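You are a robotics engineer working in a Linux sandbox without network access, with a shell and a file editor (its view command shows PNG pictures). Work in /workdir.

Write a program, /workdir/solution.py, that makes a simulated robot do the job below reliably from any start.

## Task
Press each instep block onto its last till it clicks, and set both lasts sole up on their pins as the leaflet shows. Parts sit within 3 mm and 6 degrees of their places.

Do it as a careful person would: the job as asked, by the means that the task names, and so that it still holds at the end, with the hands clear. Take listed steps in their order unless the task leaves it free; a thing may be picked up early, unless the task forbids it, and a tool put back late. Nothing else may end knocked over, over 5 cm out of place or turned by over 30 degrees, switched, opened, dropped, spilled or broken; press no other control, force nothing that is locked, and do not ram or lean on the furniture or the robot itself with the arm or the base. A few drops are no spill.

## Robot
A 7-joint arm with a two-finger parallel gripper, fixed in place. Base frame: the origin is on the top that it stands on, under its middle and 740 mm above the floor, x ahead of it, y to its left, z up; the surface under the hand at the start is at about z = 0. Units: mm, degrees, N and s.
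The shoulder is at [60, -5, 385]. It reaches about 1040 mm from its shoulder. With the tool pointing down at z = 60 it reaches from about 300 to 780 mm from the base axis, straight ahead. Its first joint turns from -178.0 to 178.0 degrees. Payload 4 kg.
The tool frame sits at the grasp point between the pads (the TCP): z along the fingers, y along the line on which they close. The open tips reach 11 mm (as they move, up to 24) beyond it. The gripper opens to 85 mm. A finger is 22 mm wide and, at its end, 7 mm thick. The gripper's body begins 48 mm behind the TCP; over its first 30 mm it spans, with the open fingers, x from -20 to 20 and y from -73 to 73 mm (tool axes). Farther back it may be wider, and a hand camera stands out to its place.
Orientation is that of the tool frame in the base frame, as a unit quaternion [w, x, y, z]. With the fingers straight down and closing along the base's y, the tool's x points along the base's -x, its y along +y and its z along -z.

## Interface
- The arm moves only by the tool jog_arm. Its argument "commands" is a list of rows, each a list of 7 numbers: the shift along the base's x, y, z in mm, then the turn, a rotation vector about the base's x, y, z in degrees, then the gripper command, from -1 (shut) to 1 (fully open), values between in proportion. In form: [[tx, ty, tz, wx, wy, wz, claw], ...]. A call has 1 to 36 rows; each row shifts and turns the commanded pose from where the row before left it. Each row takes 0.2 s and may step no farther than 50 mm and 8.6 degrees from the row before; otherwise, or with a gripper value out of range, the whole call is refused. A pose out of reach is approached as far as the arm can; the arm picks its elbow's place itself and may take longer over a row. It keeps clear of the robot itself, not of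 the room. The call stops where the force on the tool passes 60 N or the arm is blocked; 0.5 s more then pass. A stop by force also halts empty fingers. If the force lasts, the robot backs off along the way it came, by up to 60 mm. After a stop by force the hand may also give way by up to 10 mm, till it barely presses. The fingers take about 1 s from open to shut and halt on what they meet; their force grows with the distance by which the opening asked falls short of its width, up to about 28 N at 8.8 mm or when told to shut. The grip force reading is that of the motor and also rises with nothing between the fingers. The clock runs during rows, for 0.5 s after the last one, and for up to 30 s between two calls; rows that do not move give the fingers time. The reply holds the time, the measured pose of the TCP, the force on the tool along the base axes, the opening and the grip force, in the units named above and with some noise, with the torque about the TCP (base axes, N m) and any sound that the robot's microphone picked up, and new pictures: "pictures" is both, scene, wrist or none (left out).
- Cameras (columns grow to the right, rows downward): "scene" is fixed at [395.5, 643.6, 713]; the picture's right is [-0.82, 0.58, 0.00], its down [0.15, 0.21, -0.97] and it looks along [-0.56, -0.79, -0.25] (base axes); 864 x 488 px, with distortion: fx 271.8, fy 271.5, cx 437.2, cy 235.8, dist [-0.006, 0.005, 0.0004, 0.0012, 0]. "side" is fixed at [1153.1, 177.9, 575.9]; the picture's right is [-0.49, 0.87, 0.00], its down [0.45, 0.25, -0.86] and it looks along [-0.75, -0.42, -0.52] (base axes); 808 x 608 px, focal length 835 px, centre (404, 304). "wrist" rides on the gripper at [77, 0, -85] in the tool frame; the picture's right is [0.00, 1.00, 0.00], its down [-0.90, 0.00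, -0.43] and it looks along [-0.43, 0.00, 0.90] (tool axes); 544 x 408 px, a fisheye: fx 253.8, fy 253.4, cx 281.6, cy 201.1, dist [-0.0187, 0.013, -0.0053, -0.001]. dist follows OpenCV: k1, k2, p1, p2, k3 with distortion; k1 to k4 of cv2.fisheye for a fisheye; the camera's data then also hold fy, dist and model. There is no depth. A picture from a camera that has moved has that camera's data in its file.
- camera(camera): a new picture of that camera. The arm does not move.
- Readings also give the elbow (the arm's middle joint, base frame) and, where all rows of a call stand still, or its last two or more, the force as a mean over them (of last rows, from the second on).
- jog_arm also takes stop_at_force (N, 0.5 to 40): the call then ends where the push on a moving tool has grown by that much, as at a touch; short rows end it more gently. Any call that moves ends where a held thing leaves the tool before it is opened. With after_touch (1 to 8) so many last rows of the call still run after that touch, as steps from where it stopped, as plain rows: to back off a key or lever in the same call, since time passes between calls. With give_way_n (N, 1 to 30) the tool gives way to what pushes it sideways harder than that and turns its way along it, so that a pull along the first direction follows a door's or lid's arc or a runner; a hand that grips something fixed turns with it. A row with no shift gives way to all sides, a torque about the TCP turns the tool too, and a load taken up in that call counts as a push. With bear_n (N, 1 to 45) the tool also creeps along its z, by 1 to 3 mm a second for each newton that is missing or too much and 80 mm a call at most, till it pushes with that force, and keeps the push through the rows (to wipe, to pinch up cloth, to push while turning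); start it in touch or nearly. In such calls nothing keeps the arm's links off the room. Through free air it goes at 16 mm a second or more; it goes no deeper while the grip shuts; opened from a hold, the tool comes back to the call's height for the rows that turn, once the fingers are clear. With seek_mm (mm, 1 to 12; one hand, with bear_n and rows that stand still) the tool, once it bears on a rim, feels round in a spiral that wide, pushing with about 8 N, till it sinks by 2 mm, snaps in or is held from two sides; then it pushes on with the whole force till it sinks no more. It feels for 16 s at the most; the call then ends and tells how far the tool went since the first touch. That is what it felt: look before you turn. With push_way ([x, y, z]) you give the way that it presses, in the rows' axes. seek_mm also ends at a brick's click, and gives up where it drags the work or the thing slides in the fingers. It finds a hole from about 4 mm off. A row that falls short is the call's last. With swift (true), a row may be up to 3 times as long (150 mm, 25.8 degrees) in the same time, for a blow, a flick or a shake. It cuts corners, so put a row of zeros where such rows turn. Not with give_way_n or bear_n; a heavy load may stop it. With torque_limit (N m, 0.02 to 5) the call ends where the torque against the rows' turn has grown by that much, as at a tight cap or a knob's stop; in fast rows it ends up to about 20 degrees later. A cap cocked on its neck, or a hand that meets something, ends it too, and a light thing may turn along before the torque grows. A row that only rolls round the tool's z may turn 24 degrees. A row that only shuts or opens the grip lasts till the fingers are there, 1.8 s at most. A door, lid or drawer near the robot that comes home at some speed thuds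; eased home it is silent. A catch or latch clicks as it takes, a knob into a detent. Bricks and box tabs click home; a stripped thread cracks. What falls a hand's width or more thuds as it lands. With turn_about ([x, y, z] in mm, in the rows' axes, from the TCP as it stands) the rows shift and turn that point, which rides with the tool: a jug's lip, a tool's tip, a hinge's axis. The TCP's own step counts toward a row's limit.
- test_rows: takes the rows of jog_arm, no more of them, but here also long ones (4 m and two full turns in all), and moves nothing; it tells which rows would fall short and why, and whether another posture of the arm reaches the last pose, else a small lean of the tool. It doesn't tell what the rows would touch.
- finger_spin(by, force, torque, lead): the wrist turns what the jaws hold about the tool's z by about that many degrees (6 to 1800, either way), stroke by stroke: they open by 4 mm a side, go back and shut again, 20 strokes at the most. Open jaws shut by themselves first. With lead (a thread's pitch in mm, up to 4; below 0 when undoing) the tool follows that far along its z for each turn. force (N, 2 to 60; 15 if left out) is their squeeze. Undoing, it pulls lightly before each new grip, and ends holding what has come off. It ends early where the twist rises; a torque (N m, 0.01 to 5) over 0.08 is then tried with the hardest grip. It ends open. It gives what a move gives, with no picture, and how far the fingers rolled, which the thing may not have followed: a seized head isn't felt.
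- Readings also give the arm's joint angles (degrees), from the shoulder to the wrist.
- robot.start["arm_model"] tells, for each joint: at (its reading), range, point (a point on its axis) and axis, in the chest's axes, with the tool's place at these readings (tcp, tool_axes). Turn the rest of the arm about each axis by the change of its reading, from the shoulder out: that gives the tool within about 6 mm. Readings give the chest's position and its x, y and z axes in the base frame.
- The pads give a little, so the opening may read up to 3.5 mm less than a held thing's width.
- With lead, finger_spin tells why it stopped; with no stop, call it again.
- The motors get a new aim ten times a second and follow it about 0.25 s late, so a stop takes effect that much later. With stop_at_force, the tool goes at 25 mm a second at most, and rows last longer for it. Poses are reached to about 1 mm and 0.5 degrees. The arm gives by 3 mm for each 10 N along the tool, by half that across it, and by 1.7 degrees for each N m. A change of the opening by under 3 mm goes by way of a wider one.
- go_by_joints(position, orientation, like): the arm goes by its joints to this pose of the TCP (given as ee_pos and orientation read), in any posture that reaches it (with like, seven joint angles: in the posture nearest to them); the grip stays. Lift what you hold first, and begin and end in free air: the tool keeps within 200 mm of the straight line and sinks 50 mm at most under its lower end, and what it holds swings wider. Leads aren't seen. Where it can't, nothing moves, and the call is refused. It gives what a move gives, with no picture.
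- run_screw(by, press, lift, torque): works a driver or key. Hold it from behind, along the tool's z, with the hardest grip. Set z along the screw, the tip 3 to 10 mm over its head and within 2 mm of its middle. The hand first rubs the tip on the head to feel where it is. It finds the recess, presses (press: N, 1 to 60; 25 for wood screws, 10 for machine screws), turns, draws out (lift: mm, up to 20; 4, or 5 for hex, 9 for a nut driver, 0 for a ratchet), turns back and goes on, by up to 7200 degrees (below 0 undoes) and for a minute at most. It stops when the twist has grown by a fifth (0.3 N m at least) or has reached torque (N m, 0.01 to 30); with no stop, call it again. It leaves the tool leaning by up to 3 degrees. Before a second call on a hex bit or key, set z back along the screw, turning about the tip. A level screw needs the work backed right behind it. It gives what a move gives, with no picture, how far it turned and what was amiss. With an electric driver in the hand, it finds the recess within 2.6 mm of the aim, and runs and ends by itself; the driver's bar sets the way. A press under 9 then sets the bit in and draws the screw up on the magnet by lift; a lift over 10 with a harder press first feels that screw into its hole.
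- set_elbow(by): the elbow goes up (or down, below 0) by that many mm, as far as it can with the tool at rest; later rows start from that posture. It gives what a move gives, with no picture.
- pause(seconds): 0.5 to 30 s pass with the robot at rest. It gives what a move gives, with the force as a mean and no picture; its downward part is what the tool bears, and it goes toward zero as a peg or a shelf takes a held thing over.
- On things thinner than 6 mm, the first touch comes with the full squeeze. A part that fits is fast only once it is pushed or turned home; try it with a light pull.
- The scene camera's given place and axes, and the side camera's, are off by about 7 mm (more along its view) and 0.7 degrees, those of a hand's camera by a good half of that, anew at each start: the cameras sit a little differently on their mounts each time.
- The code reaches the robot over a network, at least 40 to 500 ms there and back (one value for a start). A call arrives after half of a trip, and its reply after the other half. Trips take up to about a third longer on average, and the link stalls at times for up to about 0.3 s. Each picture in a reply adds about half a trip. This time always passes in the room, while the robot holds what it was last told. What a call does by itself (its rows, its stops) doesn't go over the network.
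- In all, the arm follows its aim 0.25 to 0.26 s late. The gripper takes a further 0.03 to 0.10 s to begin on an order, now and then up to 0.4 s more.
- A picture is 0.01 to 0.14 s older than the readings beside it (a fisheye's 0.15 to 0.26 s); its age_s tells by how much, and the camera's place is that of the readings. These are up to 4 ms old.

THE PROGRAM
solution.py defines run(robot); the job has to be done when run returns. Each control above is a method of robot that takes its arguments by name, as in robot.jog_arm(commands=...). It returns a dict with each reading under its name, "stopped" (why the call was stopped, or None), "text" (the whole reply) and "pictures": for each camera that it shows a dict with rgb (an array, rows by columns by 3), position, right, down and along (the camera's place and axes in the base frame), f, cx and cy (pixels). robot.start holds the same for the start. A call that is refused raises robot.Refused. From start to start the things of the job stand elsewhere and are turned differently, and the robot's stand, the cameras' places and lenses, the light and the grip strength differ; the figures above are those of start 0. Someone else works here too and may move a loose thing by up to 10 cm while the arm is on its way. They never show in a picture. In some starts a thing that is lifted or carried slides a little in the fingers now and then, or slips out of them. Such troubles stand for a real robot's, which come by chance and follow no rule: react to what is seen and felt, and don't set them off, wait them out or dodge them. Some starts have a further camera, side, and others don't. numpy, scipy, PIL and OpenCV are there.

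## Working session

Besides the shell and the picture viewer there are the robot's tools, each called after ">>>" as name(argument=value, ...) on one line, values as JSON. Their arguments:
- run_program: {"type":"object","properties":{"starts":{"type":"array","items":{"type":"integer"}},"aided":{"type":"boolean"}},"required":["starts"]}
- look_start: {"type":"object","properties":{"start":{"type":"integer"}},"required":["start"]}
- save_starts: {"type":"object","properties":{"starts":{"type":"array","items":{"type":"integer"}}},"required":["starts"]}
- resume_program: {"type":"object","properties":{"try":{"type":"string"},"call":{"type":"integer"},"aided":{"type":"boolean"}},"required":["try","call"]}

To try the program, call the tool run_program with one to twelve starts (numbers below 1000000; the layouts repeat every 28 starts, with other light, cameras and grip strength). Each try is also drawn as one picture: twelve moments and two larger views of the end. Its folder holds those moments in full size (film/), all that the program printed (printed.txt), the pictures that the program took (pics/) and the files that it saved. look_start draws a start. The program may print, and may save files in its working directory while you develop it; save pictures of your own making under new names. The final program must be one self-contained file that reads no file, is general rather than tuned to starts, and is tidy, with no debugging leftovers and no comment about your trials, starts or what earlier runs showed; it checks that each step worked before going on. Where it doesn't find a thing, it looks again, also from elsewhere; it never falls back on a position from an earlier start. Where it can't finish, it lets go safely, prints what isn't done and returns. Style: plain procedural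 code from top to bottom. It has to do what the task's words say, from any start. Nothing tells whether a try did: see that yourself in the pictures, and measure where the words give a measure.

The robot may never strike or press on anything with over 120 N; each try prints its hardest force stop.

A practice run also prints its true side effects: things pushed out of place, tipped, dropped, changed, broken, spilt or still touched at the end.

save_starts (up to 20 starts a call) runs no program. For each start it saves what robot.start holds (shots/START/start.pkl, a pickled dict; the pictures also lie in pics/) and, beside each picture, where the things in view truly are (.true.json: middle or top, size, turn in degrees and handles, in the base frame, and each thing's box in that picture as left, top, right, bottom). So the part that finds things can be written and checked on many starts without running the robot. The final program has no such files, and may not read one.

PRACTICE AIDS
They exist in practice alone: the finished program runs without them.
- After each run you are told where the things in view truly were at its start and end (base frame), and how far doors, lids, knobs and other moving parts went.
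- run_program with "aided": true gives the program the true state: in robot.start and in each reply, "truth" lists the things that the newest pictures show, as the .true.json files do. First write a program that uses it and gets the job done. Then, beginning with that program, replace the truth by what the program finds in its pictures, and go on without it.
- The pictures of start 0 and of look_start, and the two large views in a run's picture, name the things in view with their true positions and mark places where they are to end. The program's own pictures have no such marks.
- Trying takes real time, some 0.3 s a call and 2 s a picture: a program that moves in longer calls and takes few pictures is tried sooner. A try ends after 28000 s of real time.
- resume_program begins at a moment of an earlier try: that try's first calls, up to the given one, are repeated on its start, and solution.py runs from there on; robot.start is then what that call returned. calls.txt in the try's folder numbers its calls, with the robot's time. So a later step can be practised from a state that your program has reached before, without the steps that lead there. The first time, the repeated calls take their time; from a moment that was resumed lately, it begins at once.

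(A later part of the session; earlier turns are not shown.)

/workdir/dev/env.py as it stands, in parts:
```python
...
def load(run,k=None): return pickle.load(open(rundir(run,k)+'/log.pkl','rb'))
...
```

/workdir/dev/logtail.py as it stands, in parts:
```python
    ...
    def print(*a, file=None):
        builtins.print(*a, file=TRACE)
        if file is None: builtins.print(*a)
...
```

>>> run_program(starts=[7036,7037,7038,7039,7040,7041,7042,7043,7044,7045,7046,7047], aided=false)

```text
start 7036: the program ran to its end; ended at 974 s after 342 calls; force stops 0; side effects: none; picture: runs/047_start7036/film.png
truly, at the start (base frame, mm): left last middle [694.0, -278.0, 34.0], turned 23.0 degrees; right last middle [96.0, -268.0, 34.0], turned 11.0 degrees; yellow instep block middle [419.0, -310.0, 16.0], turned -47.0 degrees; blue instep block middle [853.0, -134.0, 16.0], turned -10.0 degrees; last leaflet middle [458.0, -523.0, 133.0], turned -180.0 degrees
truly, at the end (base frame, mm): left last middle [514.0, -263.0, 87.0], turned 0.0 degrees; right last middle [396.0, -263.0, 87.0], turned 0.0 degrees; yellow instep block middle [513.0, -268.0, 68.0], turned 0.0 degrees; blue instep block middle [396.0, -268.0, 68.0], turned 0.0 degrees; last leaflet middle [458.0, -523.0, 133.0], turned -180.0 degrees
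mount: the blue block popped off its last
mount: the right last slipped out of the fingers

start 7037: the program ran to its end; ended at 500 s after 208 calls; force stops 0; side effects: none; picture: runs/047_start7037/film.png
truly, at the start (base frame, mm): left last middle [532.0, -213.0, 34.0], turned 7.0 degrees; right last middle [217.0, -368.0, 34.0], turned -113.0 degrees; yellow instep block middle [12.0, -298.0, 16.0], turned -76.0 degrees; blue instep block middle [644.0, -317.0, 16.0], turned -76.0 degrees
truly, at the end (base frame, mm): left last middle [415.0, -313.0, 87.0], turned 0.0 degrees; right last middle [295.0, -313.0, 87.0], turned 0.0 degrees; yellow instep block middle [414.0, -318.0, 68.0], turned 0.0 degrees; blue instep block middle [296.0, -318.0, 68.0], turned 1.0 degrees; last leaflet middle [386.0, -571.0, 133.0], turned -179.0 degrees
join: the fingers missed the blue block

start 7038: the program ran to its end; ended at 603 s after 241 calls; force stops 0; side effects: none; picture: runs/047_start7038/film.png
truly, at the start (base frame, mm): left last middle [674.0, 227.0, 34.0], turned -11.0 degrees; right last middle [292.0, -110.0, 34.0], turned 125.0 degrees; yellow instep block middle [128.0, -243.0, 16.0], turned 145.0 degrees; blue instep block middle [546.0, 127.0, 16.0], turned -10.0 degrees; last leaflet middle [527.0, -189.0, 133.0], turned -137.0 degrees; sealed talc tin middle [884.0, 113.0, 60.0], turned -123.0 degrees
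truly, at the end (base frame, mm): left last middle [444.0, 73.0, 87.0], turned 46.0 degrees; right last middle [360.0, -11.0, 87.0], turned 46.0 degrees; yellow instep block middle [448.0, 68.0, 68.0], turned 46.0 degrees; blue instep block middle [365.0, -14.0, 68.0], turned 46.0 degrees; last leaflet middle [527.0, -189.0, 133.0], turned -137.0 degrees
check: the left last sat 2 degrees askew and has been turned

start 7039: the program ran to its end; ended at 857 s after 314 calls; force stops 0; side effects: none; picture: runs/047_start7039/film.png
truly, at the start (base frame, mm): left last middle [307.0, 505.0, 34.0], turned -148.0 degrees; right last middle [372.0, 248.0, 34.0], turned 18.0 degrees; yellow instep block middle [386.0, -65.0, 16.0], turned -143.0 degrees; blue instep block middle [271.0, 737.0, 16.0], turned 96.0 degrees; last leaflet middle [565.0, 376.0, 133.0], turned -95.0 degrees
truly, at the end (base frame, mm): left last middle [313.0, 365.0, 87.0], turned 91.0 degrees; right last middle [313.0, 247.0, 87.0], turned 91.0 degrees; yellow instep block middle [318.0, 364.0, 68.0], turned 91.0 degrees; blue instep block middle [318.0, 248.0, 68.0], turned 90.0 degrees; last leaflet middle [565.0, 376.0, 133.0], turned -95.0 degrees
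join: the blue block slipped out of the fingers
join: the yellow block slipped out of the fingers
join: the blue block slipped out of the fingers
join: the blue block slipped out of the fingers
join: the blue block slipped out of the fingers
mount: the left last slipped out of the fingers

start 7040: the program ran to its end; ended at 453 s after 191 calls; force stops 0; side effects: none; picture: runs/047_start7040/film.png
truly, at the start (base frame, mm): left last middle [474.0, 240.0, 34.0], turned -152.0 degrees; right last middle [191.0, -230.0, 34.0], turned -172.0 degrees; yellow instep block middle [361.0, -107.0, 16.0], turned 76.0 degrees; blue instep block middle [733.0, 214.0, 16.0], turned 21.0 degrees; last leaflet middle [575.0, -179.0, 133.0], turned -140.0 degrees
truly, at the end (base frame, mm): left last middle [479.0, 37.0, 87.0], turned 46.0 degrees; right last middle [395.0, -47.0, 87.0], turned 46.0 degrees; yellow instep block middle [482.0, 32.0, 68.0], turned 45.0 degrees; blue instep block middle [400.0, -50.0, 68.0], turned 46.0 degrees; last leaflet middle [575.0, -179.0, 133.0], turned -140.0 degrees
join: the fingers missed the blue block

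start 7041: the program ran to its end; ended at 600 s after 229 calls; force stops 0; side effects: none; picture: runs/047_start7041/film.png
truly, at the start (base frame, mm): left last middle [539.0, 8.0, 34.0], turned -173.0 degrees; right last middle [375.0, -131.0, 34.0], turned 118.0 degrees; yellow instep block middle [182.0, -281.0, 16.0], turned -55.0 degrees; blue instep block middle [736.0, 343.0, 16.0], turned 143.0 degrees; last leaflet middle [664.0, -162.0, 133.0], turned -135.0 degrees
truly, at the end (base frame, mm): left last middle [515.0, 73.0, 87.0], turned 46.0 degrees; right last middle [430.0, -12.0, 87.0], turned 45.0 degrees; yellow instep block middle [518.0, 68.0, 68.0], turned 46.0 degrees; blue instep block middle [434.0, -15.0, 68.0], turned 45.0 degrees; last leaflet middle [664.0, -162.0, 133.0], turned -135.0 degrees
join: the right last slipped out of the fingers
mount: the right last slipped out of the fingers

start 7042: the program ran to its end; ended at 2723 s after 1049 calls; force stops 0; side effects: pressed on the robot itself with the arm or base; picture: runs/047_start7042/film.png
truly, at the start (base frame, mm): left last middle [275.0, 663.0, 34.0], turned -92.0 degrees; right last middle [333.0, 370.0, 34.0], turned -34.0 degrees; yellow instep block middle [41.0, 310.0, 16.0], turned -82.0 degrees; blue instep block middle [549.0, 607.0, 16.0], turned -2.0 degrees
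truly, at the end (base frame, mm): left last middle [337.0, 461.0, 87.0], turned 45.0 degrees; right last middle [-78.0, 475.0, 23.0], turned -54.0 degrees; yellow instep block middle [340.0, 456.0, 68.0], turned 46.0 degrees; blue instep block middle [-77.0, 475.0, 4.0], turned -54.0 degrees; last leaflet middle [489.0, 252.0, 133.0], turned -133.0 degrees
mount: the right last slipped out of the fingers
mount: the left last slipped out of the fingers
mount: no room to turn the right last over
mount: the left last slipped out of the fingers
mount: the left last slipped out of the fingers
mount: the left last slipped out of the fingers
mount: the right last slipped out of the fingers
find_strays: the right last was not found
mount: the right last was not found
find_strays: the right last was not found
mount: the right last was not found
find_strays: the right last was not found
mount: the right last was not found
find_strays: the right last was not found
mount: the right last was not found
find_strays: the right last was not found
mount: the right last was not found
find_strays: the right last was not found
mount: no free way for the arm
mount: no free way for the arm
mount: no free way for the arm
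mount: no free way for the arm
Not done: the right last does not sit true on its pin.

start 7043: the program ran to its end; ended at 1182 s after 474 calls; force stops 0; side effects: none; picture: runs/047_start7043/film.png
truly, at the start (base frame, mm): left last middle [329.0, 593.0, 34.0], turned 75.0 degrees; right last middle [357.0, 267.0, 34.0], turned 154.0 degrees; yellow instep block middle [387.0, 110.0, 16.0], turned -51.0 degrees; blue instep block middle [285.0, 722.0, 16.0], turned -107.0 degrees; last leaflet middle [581.0, 421.0, 133.0], turned -89.0 degrees
truly, at the end (base frame, mm): left last middle [313.0, 466.0, 87.0], turned 91.0 degrees; right last middle [313.0, 347.0, 87.0], turned 91.0 degrees; yellow instep block middle [318.0, 465.0, 68.0], turned 91.0 degrees; blue instep block middle [318.0, 348.0, 68.0], turned 91.0 degrees; last leaflet middle [581.0, 421.0, 133.0], turned -89.0 degrees
join: the blue block slipped out of the fingers
join: the yellow block slipped out of the fingers
mount: the yellow block popped off its last
mount: the right last slipped out of the fingers
mount: the left last slipped out of the fingers
mount: the blue block popped off its last
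join: the blue block slipped out of the fingers
join: the blue block slipped out of the fingers
join: the blue block slipped out of the fingers
mount: the right last slid in the fingers

start 7044: the program ran to its end; ended at 509 s after 188 calls; force stops 0; side effects: none; picture: runs/047_start7044/film.png
truly, at the start (base frame, mm): left last middle [633.0, 313.0, 34.0], turned 131.0 degrees; right last middle [491.0, 27.0, 34.0], turned -17.0 degrees; yellow instep block middle [196.0, -221.0, 16.0], turned 178.0 degrees; blue instep block middle [723.0, 503.0, 16.0], turned -13.0 degrees
truly, at the end (base frame, mm): left last middle [515.0, 144.0, 87.0], turned 45.0 degrees; right last middle [431.0, 59.0, 87.0], turned 45.0 degrees; yellow instep block middle [518.0, 139.0, 68.0], turned 46.0 degrees; blue instep block middle [435.0, 56.0, 68.0], turned 45.0 degrees; last leaflet middle [692.0, -52.0, 133.0], turned -134.0 degrees

start 7045: the program ran to its end; ended at 462 s after 176 calls; force stops 0; side effects: none; picture: runs/047_start7045/film.png
truly, at the start (base frame, mm): left last middle [256.0, 497.0, 34.0], turned 100.0 degrees; right last middle [392.0, 149.0, 34.0], turned -164.0 degrees; yellow instep block middle [461.0, -100.0, 16.0], turned 153.0 degrees; blue instep block middle [366.0, 617.0, 16.0], turned -10.0 degrees; last leaflet middle [564.0, 398.0, 133.0], turned -90.0 degrees
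truly, at the end (base frame, mm): left last middle [313.0, 365.0, 87.0], turned 90.0 degrees; right last middle [313.0, 245.0, 87.0], turned 90.0 degrees; yellow instep block middle [318.0, 364.0, 68.0], turned 90.0 degrees; blue instep block middle [318.0, 246.0, 68.0], turned 90.0 degrees; last leaflet middle [564.0, 398.0, 133.0], turned -90.0 degrees

start 7046: the program ran to its end; ended at 1976 s after 707 calls; force stops 0; side effects: none; picture: runs/047_start7046/film.png
truly, at the start (base frame, mm): left last middle [602.0, 193.0, 34.0], turned -84.0 degrees; right last middle [355.0, -115.0, 34.0], turned -115.0 degrees; yellow instep block middle [205.0, -216.0, 16.0], turned -54.0 degrees; blue instep block middle [664.0, 341.0, 16.0], turned 29.0 degrees
truly, at the end (base frame, mm): left last middle [514.0, 72.0, 87.0], turned 45.0 degrees; right last middle [431.0, -11.0, 87.0], turned 45.0 degrees; yellow instep block middle [517.0, 67.0, 68.0], turned 45.0 degrees; blue instep block middle [435.0, -15.0, 68.0], turned 46.0 degrees; last leaflet middle [672.0, -182.0, 133.0], turned -135.0 degrees
join: the blue block slipped out of the fingers
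join: the blue block slipped out of the fingers
join: the blue block slipped out of the fingers
join: the right last is no longer where it was
join: the blue block slipped out of the fingers
mount: the left last slid in the fingers
mount: the right last slipped out of the fingers
mount: the blue block popped off its last
let_go: the blue block clicked onto its last
set_down_anyhow: the right last slipped out of the fingers
mount: the blue block popped off its last
join: the blue block slipped out of the fingers
mount: the right last slipped out of the fingers
mount: the right last slipped out of the fingers
mount: the right last slipped out of the fingers
mount: the right last slipped out of the fingers
mount: the right last slipped out of the fingers
mount: the right last slid in the fingers

start 7047: the program ran to its end; ended at 503 s after 210 calls; force stops 0; side effects: none; picture: runs/047_start7047/film.png
truly, at the start (base frame, mm): left last middle [611.0, -325.0, 34.0], turned -52.0 degrees; right last middle [354.0, -329.0, 34.0], turned -126.0 degrees; yellow instep block middle [137.0, -254.0, 16.0], turned 128.0 degrees; blue instep block middle [807.0, -285.0, 16.0], turned 143.0 degrees
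truly, at the end (base frame, mm): left last middle [515.0, -263.0, 87.0], turned 1.0 degrees; right last middle [396.0, -263.0, 87.0], turned 0.0 degrees; yellow instep block middle [514.0, -268.0, 68.0], turned 1.0 degrees; blue instep block middle [397.0, -268.0, 68.0], turned 1.0 degrees; last leaflet middle [455.0, -534.0, 133.0], turned 180.0 degrees
join: the blue block slipped out of the fingers
```

View /workdir/runs/047_start7042/film.png

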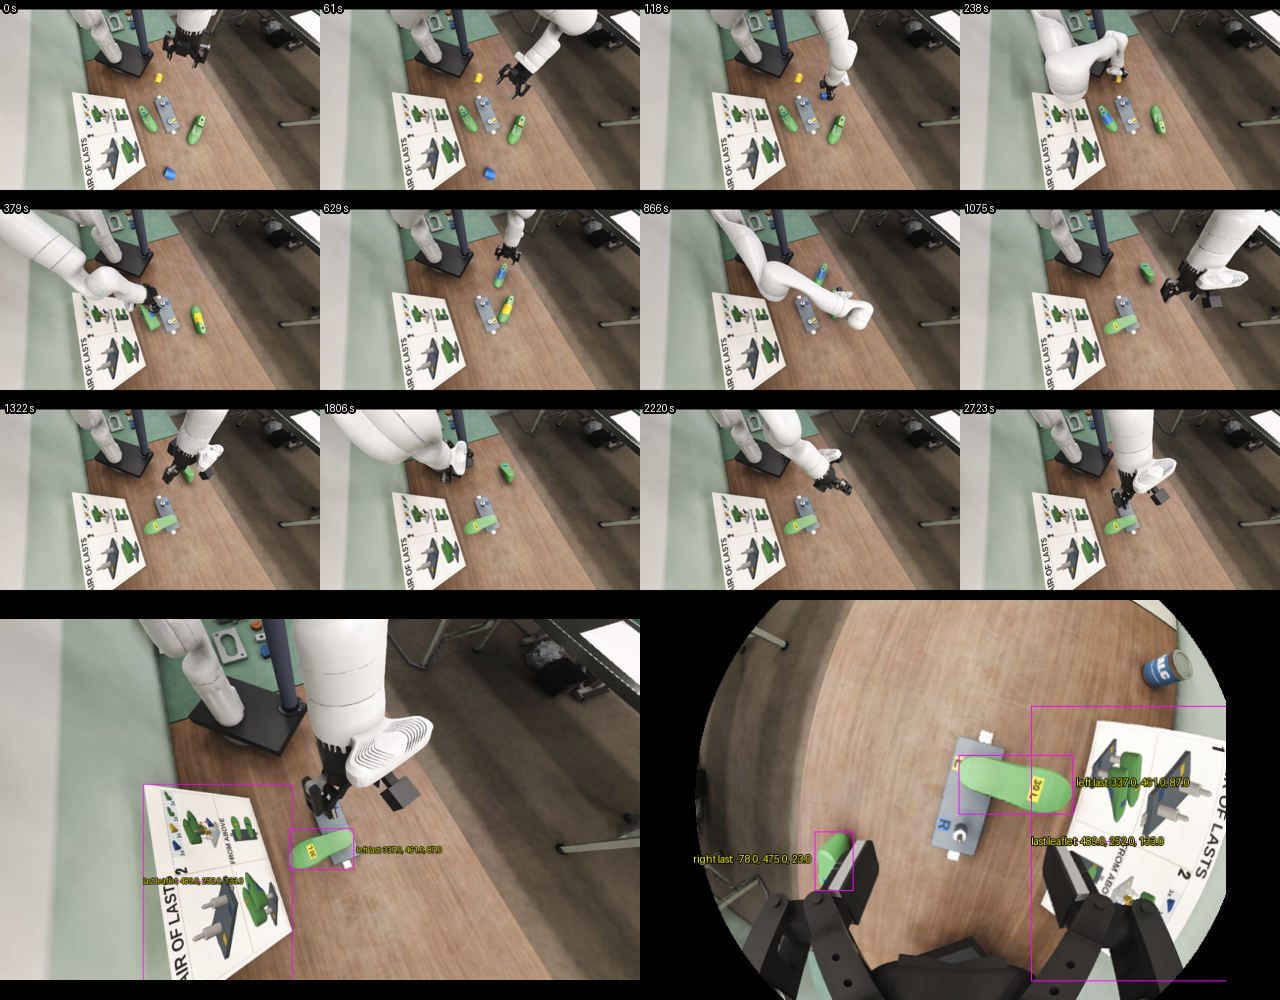

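```bash
cd /workdir; cp -r src dev/src_047; cp solution.py dev/solution_047.py; mkdir -p dev/keep; cp -r runs/047_start7042 dev/keep/; python - <<'E'
import cv2,numpy as np,glob,json
fs=sorted(glob.glob('runs/047_start7042/pics/*_wrist.png'),key=lambda f:int(f.split('/')[-1].split('_')[0])); print(len(fs))
def mk(fs,out):
    ims=[]
    for f in fs:
        im=cv2.resize(cv2.imread(f),(200,150),interpolation=cv2.INTER_AREA); cv2.putText(im,f.split('/')[-1].split('_')[0],(3,16),0,.55,(0,255,255),2); ims.append(im)
    ims+= [ims[0]*0]*(-len(ims)%10)
    cv2.imwrite(out,np.vstack([np.hstack(ims[i:i+10]) for i in range(0,len(ims),10)]))
mk(fs[:90],'v/b.png')
E
tail -30 runs/047_start7042/calls.txt | tr '\n' '|'
```

```text
176
922 2650.6 s go_by_joints|923 2651.9 s jog_arm|924 2655.2 s jog_arm|925 2657.8 s jog_arm|926 2660.3 s jog_arm|927 2662.9 s jog_arm|928 2665.3 s jog_arm|929 2667.9 s jog_arm|930 2670.3 s jog_arm|931 2672.9 s jog_arm|932 2675.9 s go_by_joints|933 2679.1 s jog_arm|934 2681.7 s jog_arm|935 2683.1 s jog_arm|936 2684.6 s jog_arm|937 2686.0 s jog_arm|938 2689.1 s jog_arm|939 2691.3 s jog_arm|940 2694.6 s jog_arm|941 2697.5 s go_by_joints|942 2700.4 s go_by_joints|943 2703.2 s go_by_joints|944 2704.5 s jog_arm|945 2707.9 s go_by_joints|946 2710.8 s go_by_joints|947 2713.7 s go_by_joints|948 2716.8 s go_by_joints|949 2718.0 s jog_arm|950 2721.5 s go_by_joints|951 2722.8 s jog_arm|
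```

View /workdir/v/b.png

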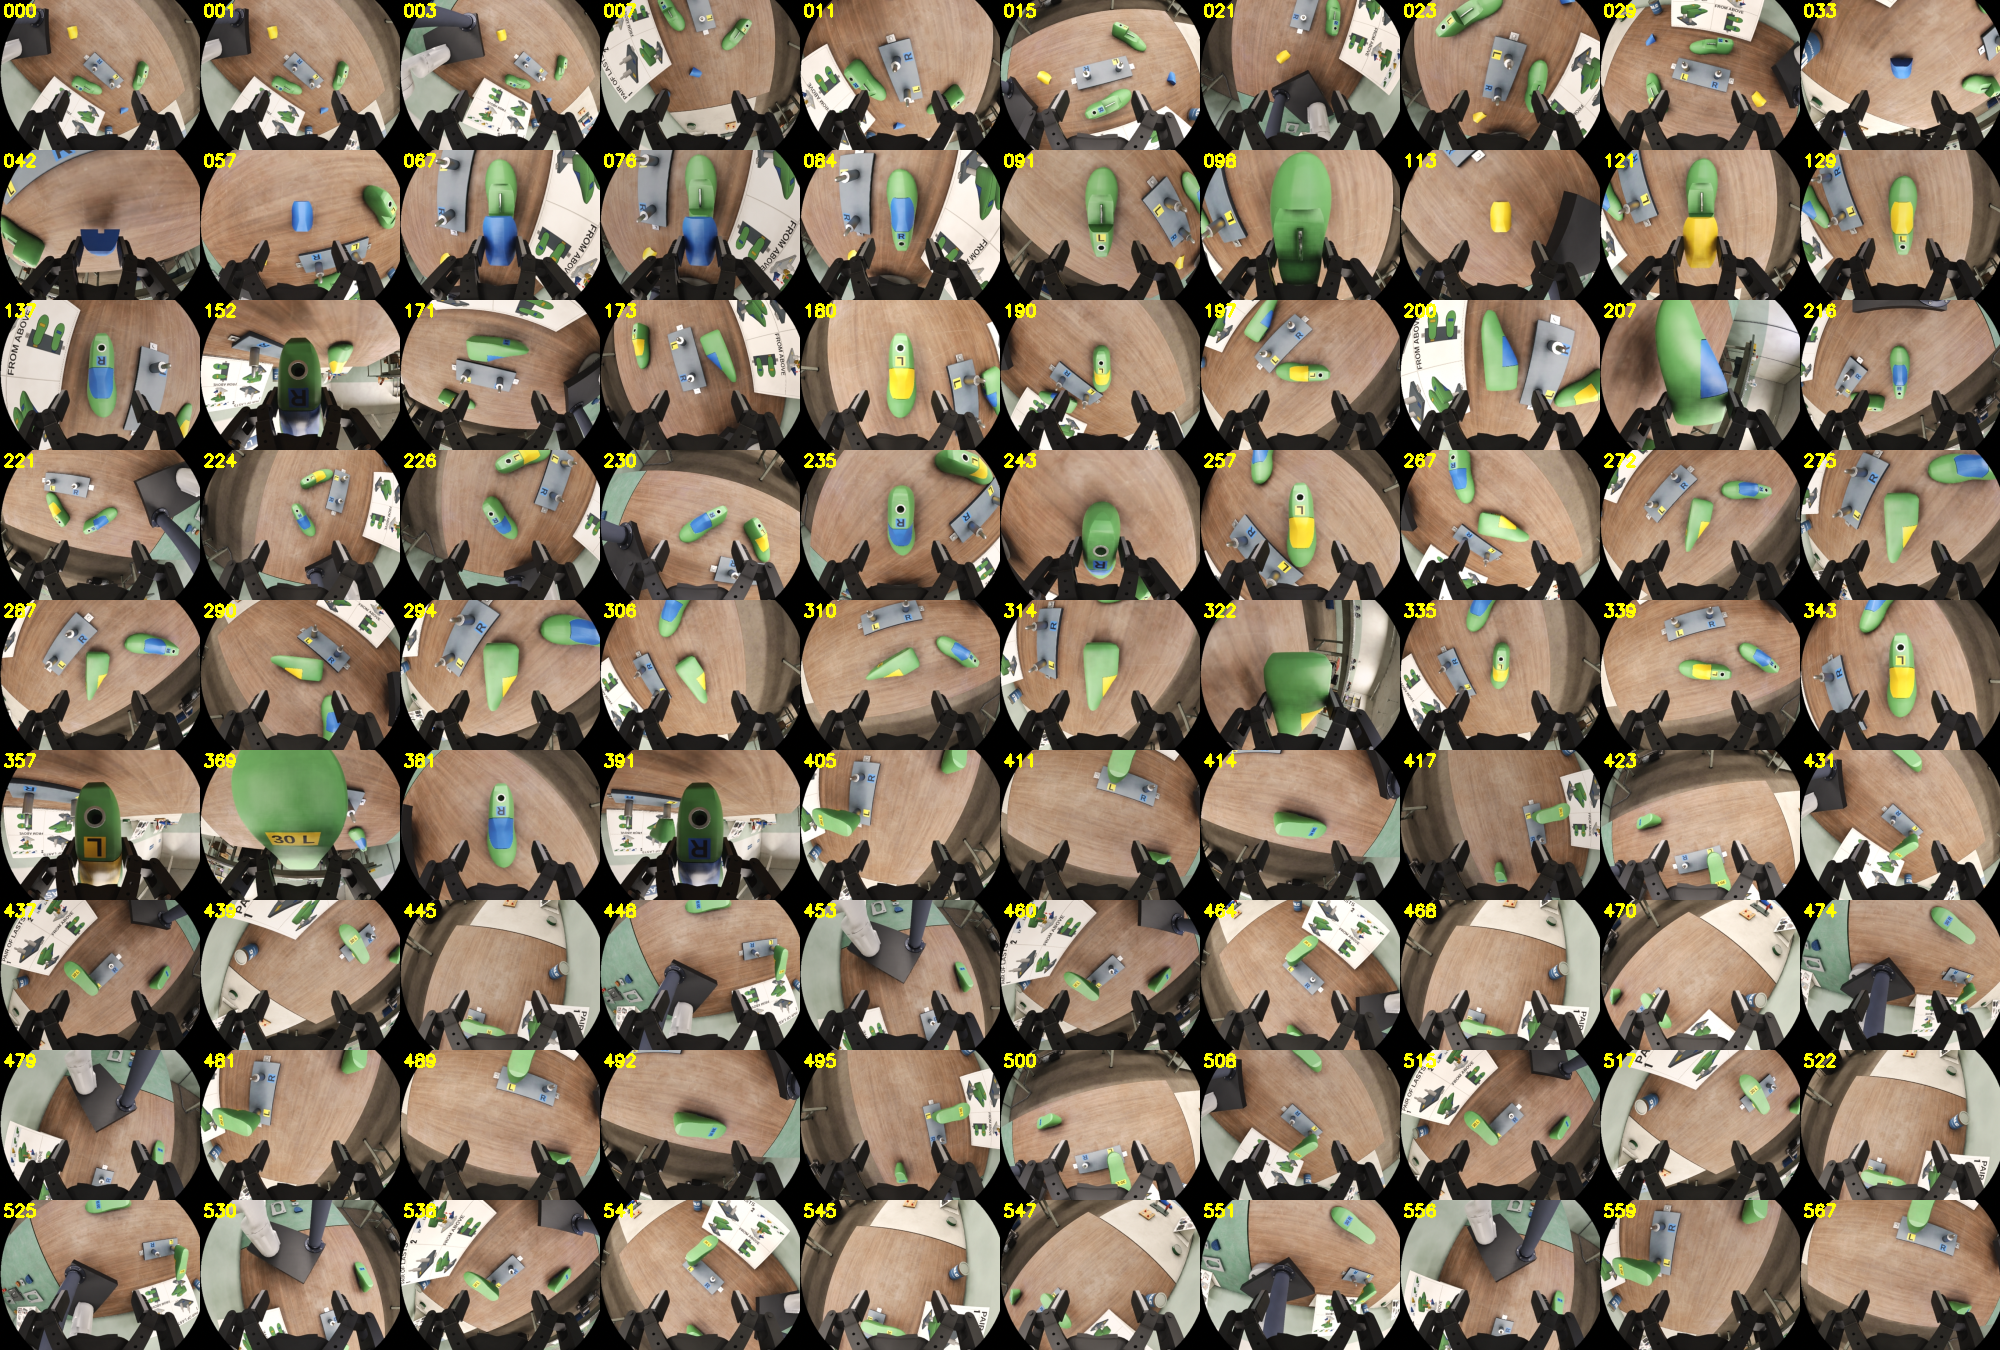

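```bash
cd /workdir; python - <<'E'
import cv2,numpy as np,glob,json
fs=sorted(glob.glob('runs/047_start7042/pics/*_wrist.png'),key=lambda f:int(f.split('/')[-1].split('_')[0])); print(len(fs))
def mk(fs,out):
    ims=[]
    for f in fs:
        im=cv2.resize(cv2.imread(f),(200,150),interpolation=cv2.INTER_AREA); cv2.putText(im,f.split('/')[-1].split('_')[0],(3,16),0,.55,(0,255,255),2); ims.append(im)
    ims+= [ims[0]*0]*(-len(ims)%10)
    cv2.imwrite(out,np.vstack([np.hstack(ims[i:i+10]) for i in range(0,len(ims),10)]))
mk(fs[86:],'v/b.png')
for f in fs[50:72]+fs[-24:]:
    j=json.load(open(f[:-3]+'json')); print(f.split('/')[-1],j['position'],j['along'],j['right'])
E
sed -n '330,420p;780,951p' runs/047_start7042/calls.txt | sed 's/go_by_joints/G/; s/jog_arm/j/; s/ s / /' | tr '\n' '|'; grep -v "jog_arm\|go_by_joints" runs/047_start7042/calls.txt | head
```

```text
176
357_wrist.png [67.3, 569.5, 79.6] [0.9997, 0.0023, -0.0236] [-0.0023, 1.0, -0.0027]
369_wrist.png [400.0, 398.5, 201.5] [-0.5612, 0.5544, -0.6145] [-0.7027, -0.7115, -0.0002]
381_wrist.png [-37.7, 449.5, 222.5] [-0.0248, -0.0006, -0.9997] [-0.0025, 1.0, -0.0006]
391_wrist.png [27.4, 609.5, 79.7] [0.9997, 0.0007, -0.0244] [-0.0007, 1.0, -0.0023]
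405_wrist.png [107.8, 482.8, 294.5] [0.249, 0.4346, -0.8655] [-0.8655, 0.501, 0.0024]
411_wrist.png [228.3, 586.9, 329.8] [-0.1549, 0.0868, -0.9841] [-0.4946, -0.8691, 0.0011]
414_wrist.png [50.4, 398.3, 282.1] [-0.4326, 0.2517, -0.8658] [-0.5004, -0.8658, -0.0016]
417_wrist.png [246.8, 649.0, 448.3] [-0.1542, -0.0879, -0.9841] [0.5042, -0.8636, -0.0019]
423_wrist.png [237.4, 518.9, 439.9] [-0.1303, 0.2228, -0.9661] [0.8659, 0.5003, -0.0014]
431_wrist.png [11.9, 463.2, 415.3] [0.5059, -0.0064, -0.8626] [0.0026, 1.0, -0.0058]
437_wrist.png [251.4, 379.1, 472.8] [-0.0022, 0.1725, -0.985] [-1.0, 0.0009, 0.0024]
439_wrist.png [534.3, 406.4, 416.2] [-0.0031, 0.4996, -0.8663] [-1.0, -0.0014, 0.0027]
445_wrist.png [472.2, 538.9, 463.5] [0.1265, 0.2198, -0.9673] [0.8673, -0.4978, 0.0003]
448_wrist.png [-52.5, 387.0, 415.9] [0.2535, -0.4356, -0.8637] [0.865, 0.5017, 0.0009]
453_wrist.png [175.1, 241.3, 463.3] [-0.2176, -0.1301, -0.9673] [-0.5008, 0.8656, -0.0038]
460_wrist.png [251.0, 223.0, 416.1] [0.0011, 0.4963, -0.8681] [-1.0, 0.0004, -0.0012]
464_wrist.png [127.3, 462.0, 463.4] [0.2577, 0.0011, -0.9662] [-0.0014, -1.0, -0.0014]
468_wrist.png [471.6, 538.6, 463.7] [0.132, 0.2225, -0.966] [0.8671, -0.4981, 0.0039]
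470_wrist.png [534.5, 521.7, 464.0] [-0.0026, 0.2579, -0.9662] [1.0, 0.0019, -0.0022]
474_wrist.png [-226.2, 349.4, 339.8] [0.6125, -0.3556, -0.7059] [0.4995, 0.8663, -0.0031]
479_wrist.png [129.8, 286.7, 463.6] [-0.1246, -0.2248, -0.9664] [-0.8653, 0.5011, -0.005]
481_wrist.png [107.9, 482.3, 294.8] [0.2497, 0.4349, -0.8651] [-0.8664, 0.4993, 0.0009]
876_wrist.png [410.0, 646.7, 463.4] [0.2592, 0.0009, -0.9658] [0.0042, -1.0, 0.0002]
880_wrist.png [534.4, 522.6, 463.5] [-0.0008, 0.2566, -0.9665] [1.0, 0.0021, -0.0003]
884_wrist.png [-225.4, 349.3, 339.8] [0.6125, -0.3564, -0.7056] [0.4998, 0.8662, -0.0036]
889_wrist.png [130.4, 287.2, 463.8] [-0.1305, -0.2214, -0.9665] [-0.8656, 0.5007, 0.0022]
892_wrist.png [107.6, 483.9, 294.9] [0.2505, 0.4298, -0.8675] [-0.8663, 0.4995, -0.0026]
900_wrist.png [228.5, 586.6, 329.4] [-0.1494, 0.0879, -0.9848] [-0.5, -0.866, -0.0015]
903_wrist.png [50.4, 398.8, 281.9] [-0.4327, 0.2522, -0.8656] [-0.4994, -0.8664, -0.0028]
906_wrist.png [245.9, 649.7, 447.9] [-0.153, -0.0866, -0.9844] [0.5013, -0.8653, -0.0018]
911_wrist.png [236.9, 519.2, 439.8] [-0.1262, 0.2208, -0.9671] [0.8656, 0.5007, 0.0013]
919_wrist.png [11.5, 462.3, 415.8] [0.5031, -0.0009, -0.8642] [0.0006, 1.0, -0.0007]
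925_wrist.png [251.9, 379.5, 472.7] [0.0002, 0.1705, -0.9854] [-1.0, -0.0051, -0.0012]
927_wrist.png [534.3, 407.4, 415.8] [0.0005, 0.4975, -0.8675] [-1.0, 0.0008, -0.0]
932_wrist.png [471.3, 539.7, 463.7] [0.1317, 0.2215, -0.9663] [0.8665, -0.4992, 0.0037]
935_wrist.png [55.6, 603.1, 319.6] [-0.2482, -0.4342, -0.8659] [0.8675, -0.4976, 0.0009]
939_wrist.png [48.3, 434.2, 349.6] [-0.2186, 0.1303, -0.9671] [0.5004, 0.8657, 0.0035]
970_wrist.png [-226.0, 9.7, 339.2] [0.6142, 0.355, -0.7048] [-0.5005, 0.8658, -0.0001]
974_wrist.png [-128.6, -161.3, 275.5] [0.411, 0.7084, -0.5739] [-0.8665, 0.4991, -0.0044]
1084_wrist.png [276.3, 299.3, 415.7] [-0.4333, -0.2519, -0.8654] [0.497, -0.8677, 0.0037]
1086_wrist.png [68.5, 419.2, 415.2] [-0.0001, -0.5047, -0.8633] [1.0, 0.0002, -0.0003]
1088_wrist.png [-77.8, 624.4, 283.2] [-0.0023, -0.5024, -0.8647] [1.0, -0.0014, -0.0018]
1092_wrist.png [-0.7, 474.4, 313.4] [-0.2589, -0.0013, -0.9659] [0.0007, 1.0, -0.0016]
1113_wrist.png [356.7, 495.9, 350.1] [-0.0859, -0.1546, -0.9843] [0.8659, -0.5001, 0.0029]
1118_wrist.png [471.5, 539.1, 245.4] [-0.6115, -0.3543, -0.7075] [0.5008, -0.8656, 0.0006]
1120_wrist.png [293.0, 534.6, 472.4] [-0.0848, -0.1514, -0.9849] [0.8681, -0.4963, 0.0016]
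330 983.7 j|331 987.4 j|332 988.9 j|333 991.8 j|334 993.8 j|335 996.0 G|336 999.1 G|337 1002.1 G|338 1005.0 G|339 1006.2 j|340 1009.5 j|341 1011.4 j|342 1014.0 j|343 1020.1 j|344 1022.2 j|345 1023.6 j|346 1026.2 j|347 1028.3 j|348 1031.8 G|349 1034.1 G|350 1037.5 j|351 1039.4 G|352 1040.8 j|353 1044.6 G|354 1048.1 G|355 1051.6 G|356 1055.1 G|357 1058.6 G|358 1059.9 j|359 1063.2 G|360 1065.5 G|361 1066.8 j|362 1070.6 G|363 1073.8 G|364 1075.1 j|365 1078.6 G|366 1081.6 G|367 1084.8 G|368 1087.9 G|369 1089.2 j|370 1093.8 G|371 1096.0 G|372 1098.0 G|373 1100.0 j|374 1101.3 j|375 1105.1 G|376 1108.5 G|377 1112.0 G|378 1115.5 G|379 1118.9 G|380 1120.3 j|381 1125.0 G|382 1126.3 j|383 1129.7 G|384 1132.8 G|385 1135.8 G|386 1138.9 G|387 1140.2 j|388 1144.4 G|389 1146.8 G|390 1148.1 j|391 1151.4 G|392 1154.4 G|393 1157.3 G|394 1160.2 G|395 1161.6 j|396 1168.4 G|397 1172.0 G|398 1175.5 G|399 1178.9 G|400 1182.4 G|401 1186.0 G|402 1187.4 j|403 1190.3 G|404 1192.8 G|405 1194.1 j|406 1198.3 G|407 1201.3 G|408 1204.3 G|409 1205.6 j|410 1208.5 G|411 1209.8 j|412 1214.5 G|413 1217.9 G|414 1221.2 G|415 1222.5 j|416 1226.0 G|417 1229.2 G|418 1232.3 G|419 1235.5 G|420 1236.8 j|780 2293.5 G|781 2296.9 G|782 2298.1 j|783 2301.7 G|784 2304.8 G|785 2307.9 G|786 2311.2 G|787 2312.4 j|788 2321.8 j|789 2325.4 G|790 2326.6 j|791 2330.2 G|792 2333.5 G|793 2336.8 G|794 2340.1 G|795 2343.4 G|796 2346.8 G|797 2348.1 j|798 2351.4 G|799 2353.7 G|800 2354.9 j|801 2358.7 G|802 2361.8 G|803 2363.1 j|804 2366.6 G|805 2369.7 G|806 2372.8 G|807 2376.0 G|808 2377.2 j|809 2381.3 G|810 2383.5 G|811 2385.2 G|812 2387.3 j|813 2388.6 j|814 2392.6 G|815 2395.9 G|816 2399.3 G|817 2402.7 G|818 2406.1 G|819 2407.3 j|820 2411.7 G|821 2413.0 j|822 2416.4 G|823 2419.6 G|824 2422.7 G|825 2425.7 G|826 2427.1 j|827 2431.2 G|828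 2433.9 G|829 2435.2 j|830 2438.3 G|831 2441.2 G|832 2444.4 G|833 2445.6 j|834 2450.4 G|835 2453.2 G|836 2455.9 G|837 2458.9 G|838 2462.6 j|839 2464.6 j|840 2467.0 j|841 2469.0 j|842 2471.7 j|843 2473.8 j|844 2476.3 j|845 2478.3 j|846 2482.3 G|847 2484.8 G|848 2486.0 j|849 2491.4 G|850 2495.0 G|851 2498.5 G|852 2499.8 j|853 2505.7 G|854 2508.2 G|855 2510.6 G|856 2512.4 G|857 2514.0 G|858 2516.2 G|859 2517.9 G|860 2519.6 G|861 2521.1 G|862 2523.9 G|863 2526.8 G|864 2529.1 j|865 2530.5 j|866 2531.5 G|867 2533.1 G|868 2534.5 G|869 2536.8 j|870 2538.1 G|871 2539.5 G|872 2541.8 j|873 2543.2 j|874 2544.5 G|875 2546.1 G|876 2547.5 G|877 2549.7 j|878 2551.2 j|879 2552.7 G|880 2555.2 j|881 2556.6 G|882 2558.9 j|883 2560.4 j|884 2561.5 G|885 2563.1 G|886 2565.8 j|887 2567.2 j|888 2568.8 j|889 2570.3 j|890 2571.7 G|891 2573.5 G|892 2575.0 G|893 2576.5 G|894 2579.3 j|895 2581.9 G|896 2584.2 j|897 2585.6 G|898 2588.7 j|899 2591.0 j|900 2592.4 j|901 2593.7 G|902 2597.0 j|903 2598.4 G|904 2601.8 G|905 2605.1 j|906 2606.5 j|907 2607.5 G|908 2609.6 G|909 2611.8 G|910 2615.4 G|911 2618.0 j|912 2620.5 G|913 2625.3 G|914 2629.3 G|915 2630.5 j|916 2633.9 G|917 2635.2 j|918 2639.4 G|919 2640.6 j|920 2644.2 G|921 2647.4 G|922 2650.6 G|923 2651.9 j|924 2655.2 j|925 2657.8 j|926 2660.3 j|927 2662.9 j|928 2665.3 j|929 2667.9 j|930 2670.3 j|931 2672.9 j|932 2675.9 G|933 2679.1 j|934 2681.7 j|935 2683.1 j|936 2684.6 j|937 2686.0 j|938 2689.1 j|939 2691.3 j|940 2694.6 j|941 2697.5 G|942 2700.4 G|943 2703.2 G|944 2704.5 j|945 2707.9 G|946 2710.8 G|947 2713.7 G|948 2716.8 G|949 2718.0 j|950 2721.5 G|951 2722.8 j|
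```

View /workdir/v/b.png

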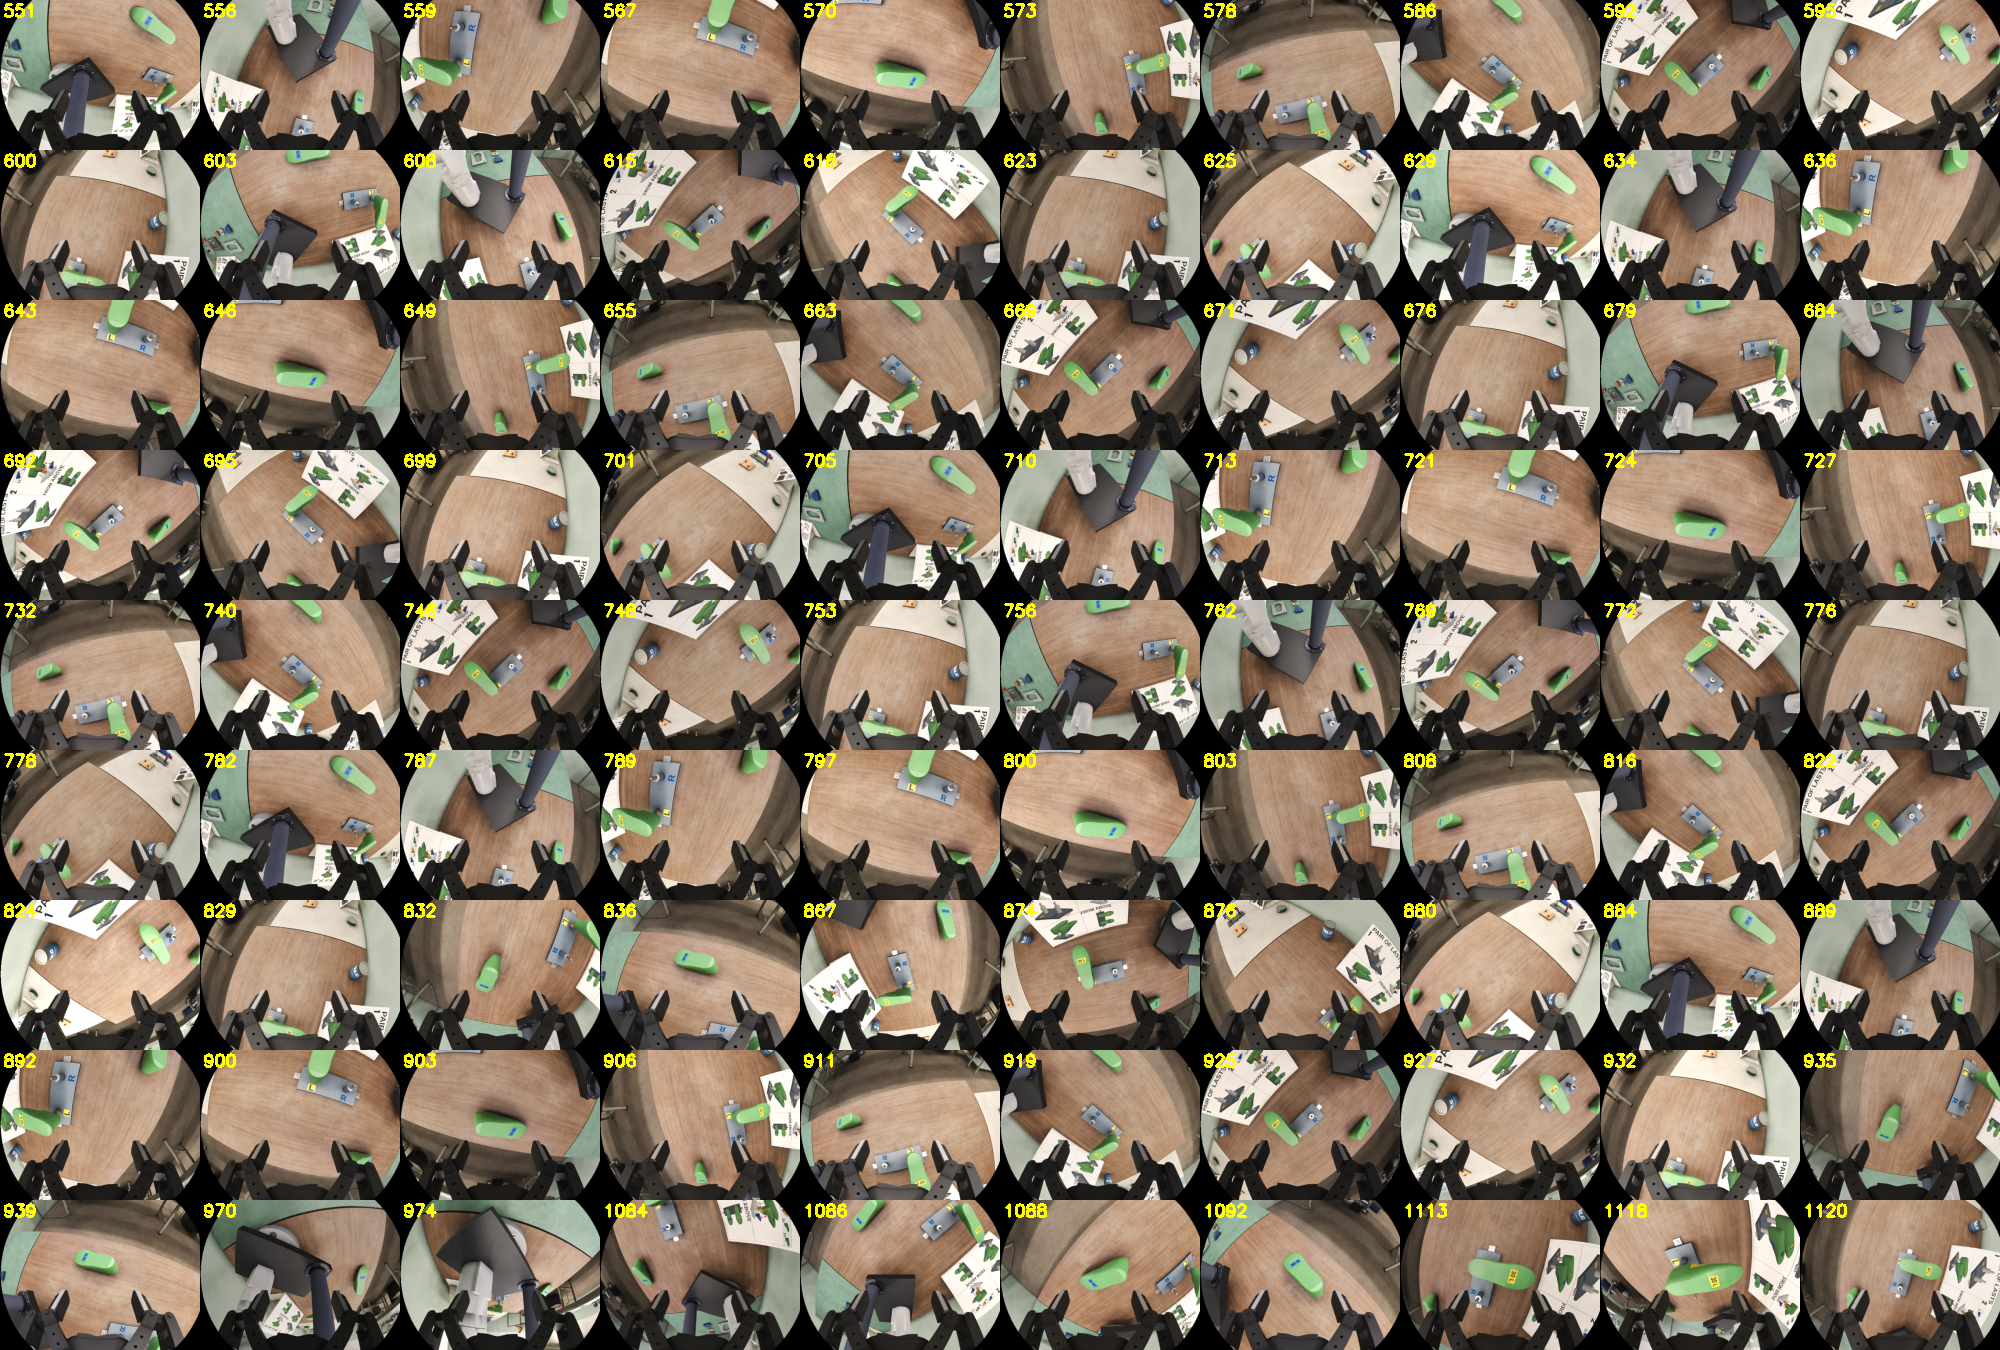

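```bash
cd /workdir; grep -h "refused" runs/*/printed.txt | cut -c1-260 | sort | uniq -c | sort -rn | head; python - <<'E'
import pickle,glob,collections,re
C=collections.Counter()
for p in sorted(glob.glob('runs/03[6-9]_*/log.pkl')+glob.glob('runs/04*/log.pkl')):
    try: log=pickle.load(open(p,'rb'))
    except Exception as e: continue
    n=[i for i,(a,k,r) in enumerate(log) if isinstance(r,str)]
    for i in n: C[re.sub(r'[-\d.]+','N',log[i][2])[:250]]+=1
    if n: print(p,n[:20])
for k,v in C.most_common(): print(v,k)
E
cat dev/mc.py; ls dev/mc | head
```

```text
      3 survey: a move was refused: it found no way there; nothing moved
      1 refused pin -20 25 it found no way there; nothing moved
      1 mount: a move was refused: it found no way there; nothing moved
runs/039_start5615/log.pkl [4, 6, 8, 9, 13]
runs/041_start5615/log.pkl [4, 6, 8, 9]
9 it found no way there; nothing moved
# random slips in the kinematic stand-in: mc.py seeds...
_argv=__import__('sys').argv; __name__='x'
src=open('/workdir/dev/fake.py').read()
exec(src.replace("def search(part):","def _search(part):"))
TRUE={}; MSG=[]; import builtins, collections, os
def true_map(skip):
    H=np.maximum(height_map(FOOT,I4),height_map(STAND,cell.stand)); L=height_map(LEAFLET,cell.leaflet); H=np.maximum(H,L)
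    bench,wall=bench_map(); H=np.maximum(H,wall*2000.)
    for p in cell.parts:
        P=TRUE.get(p.name,p.pose)
        if p is not skip and P is not None and p.pair.stage<MOUNTED: H=np.maximum(H,height_map(p.shape,P))
    return H,bench
def land(part,at,z,sig=None):
    H,bench=true_map(part); last='last' in part.name
    sig=sig or ((70 if last else 50) if z>65 else 28)
    down=part.rests[R.choice(4,p=[.42,.23,.23,.12]) if last else R.choice(5,p=[.8,.04,.03,.03,.1])]
    c=at[:2]+R.normal(0,sig,2); A=turn(Z,R.uniform(0,360))@resting(part.shape,down)
    off=np.array(sorted(product(range(-200,201,5),repeat=2),key=lambda d:d[0]**2+d[1]**2))
    for d in off:
        P=shift(*(c+d))@A
        if read_map(H,place(P,part.shape.points)).max()==0 and not (H[height_map(part.shape,P)>0]>0).any(): break
    if not read_map(bench,P[:3,3]+place(A,part.shape.middle)-A[:3,3]): raise KeyboardInterrupt('FELL OFF at %s'%c.round())
    TRUE[part.name]=P; LOG.append('SLIP')
class Slip(Fake):
    def jog_arm(s,commands,**k):
        rows=np.array(commands); w=(norm(rows[:,:3])>0.1).sum()
        if cell.held and not k.get('stop_at_force') and R.random()<P*min(w/30+.15,1)*(w>0):
            n=R.integers(1,len(rows)+1); r=Fake.jog_arm(s,commands[:n]); land(cell.held,r['ee_pos'],r['ee_pos'][2]); return {**r,'finger_gap':0}
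        return Fake.jog_arm(s,commands)
    def go_by_joints(s,**k):
        r=Fake.go_by_joints(s,**k)
        if cell.held and R.random()<P/4: land(cell.held,r['ee_pos'],r['ee_pos'][2],100); return {**r,'finger_gap':0}
        return r
Fake0=Fake
def look(): return tool_pose()@CAMERA
def skew_on_pin(p,v): return None
def find_part(part,views,rests,floors):
    P=TRUE.get(part.name,part.pose); m=place(P,part.shape.middle)
    if not any((lambda l: l[2]>0.72*norm(l) and norm(l)<750)(place(inverse(v),m)) for v in views): return False
    part.pose=TRUE.pop(part.name,part.pose); _search(part); return True
def print(*a,**k):
    if 'slipped' in a[0]: return
    MSG.append(a[0])
    if MSG.count(a[0])==3:
        pickle.dump(({k:v for k,v in vars(cell).items() if k!='robot'},dict(TRUE)),open(f'/workdir/dev/mc/{SEED}.pkl','wb'))
    if MSG.count(a[0])>=5: raise KeyboardInterrupt('STUCK '+str([(p.name,middle_of(p).round().tolist(),p.pose[2,2].round(1)) for p in cell.parts if p.pose is not None and p.pair.stage<MOUNTED and p.name in a[0]]))
os.makedirs('/workdir/dev/mc',exist_ok=True)
if _argv[0].endswith('mc.py'):
  for SEED in map(int,_argv[1:]):
    R=np.random.default_rng(SEED); P=0.4; TRUE.clear(); MSG.clear(); F=setup(SEED%28); F.__class__=Slip; t=time.time(); end='ok'
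    try: run(F)
    except KeyboardInterrupt as e: end=str(e)
    builtins.print(SEED,SEED%28,end,'slips',LOG.count('SLIP'),'joints',LOG.count('JOINTS'),'drag',LOG.count('DRAG'),'unm',LOG.count('UNMOUNT'),'moves',sum(l.startswith('move') for l in LOG),'calls',F.n,dict(collections.Counter(MSG)),'%.0fs'%(time.time()-t),flush=True)
-1.pkl
0.pkl
12.pkl
13.pkl
23.pkl
26.pkl
29.pkl
39.pkl
4.pkl
9.pkl
```

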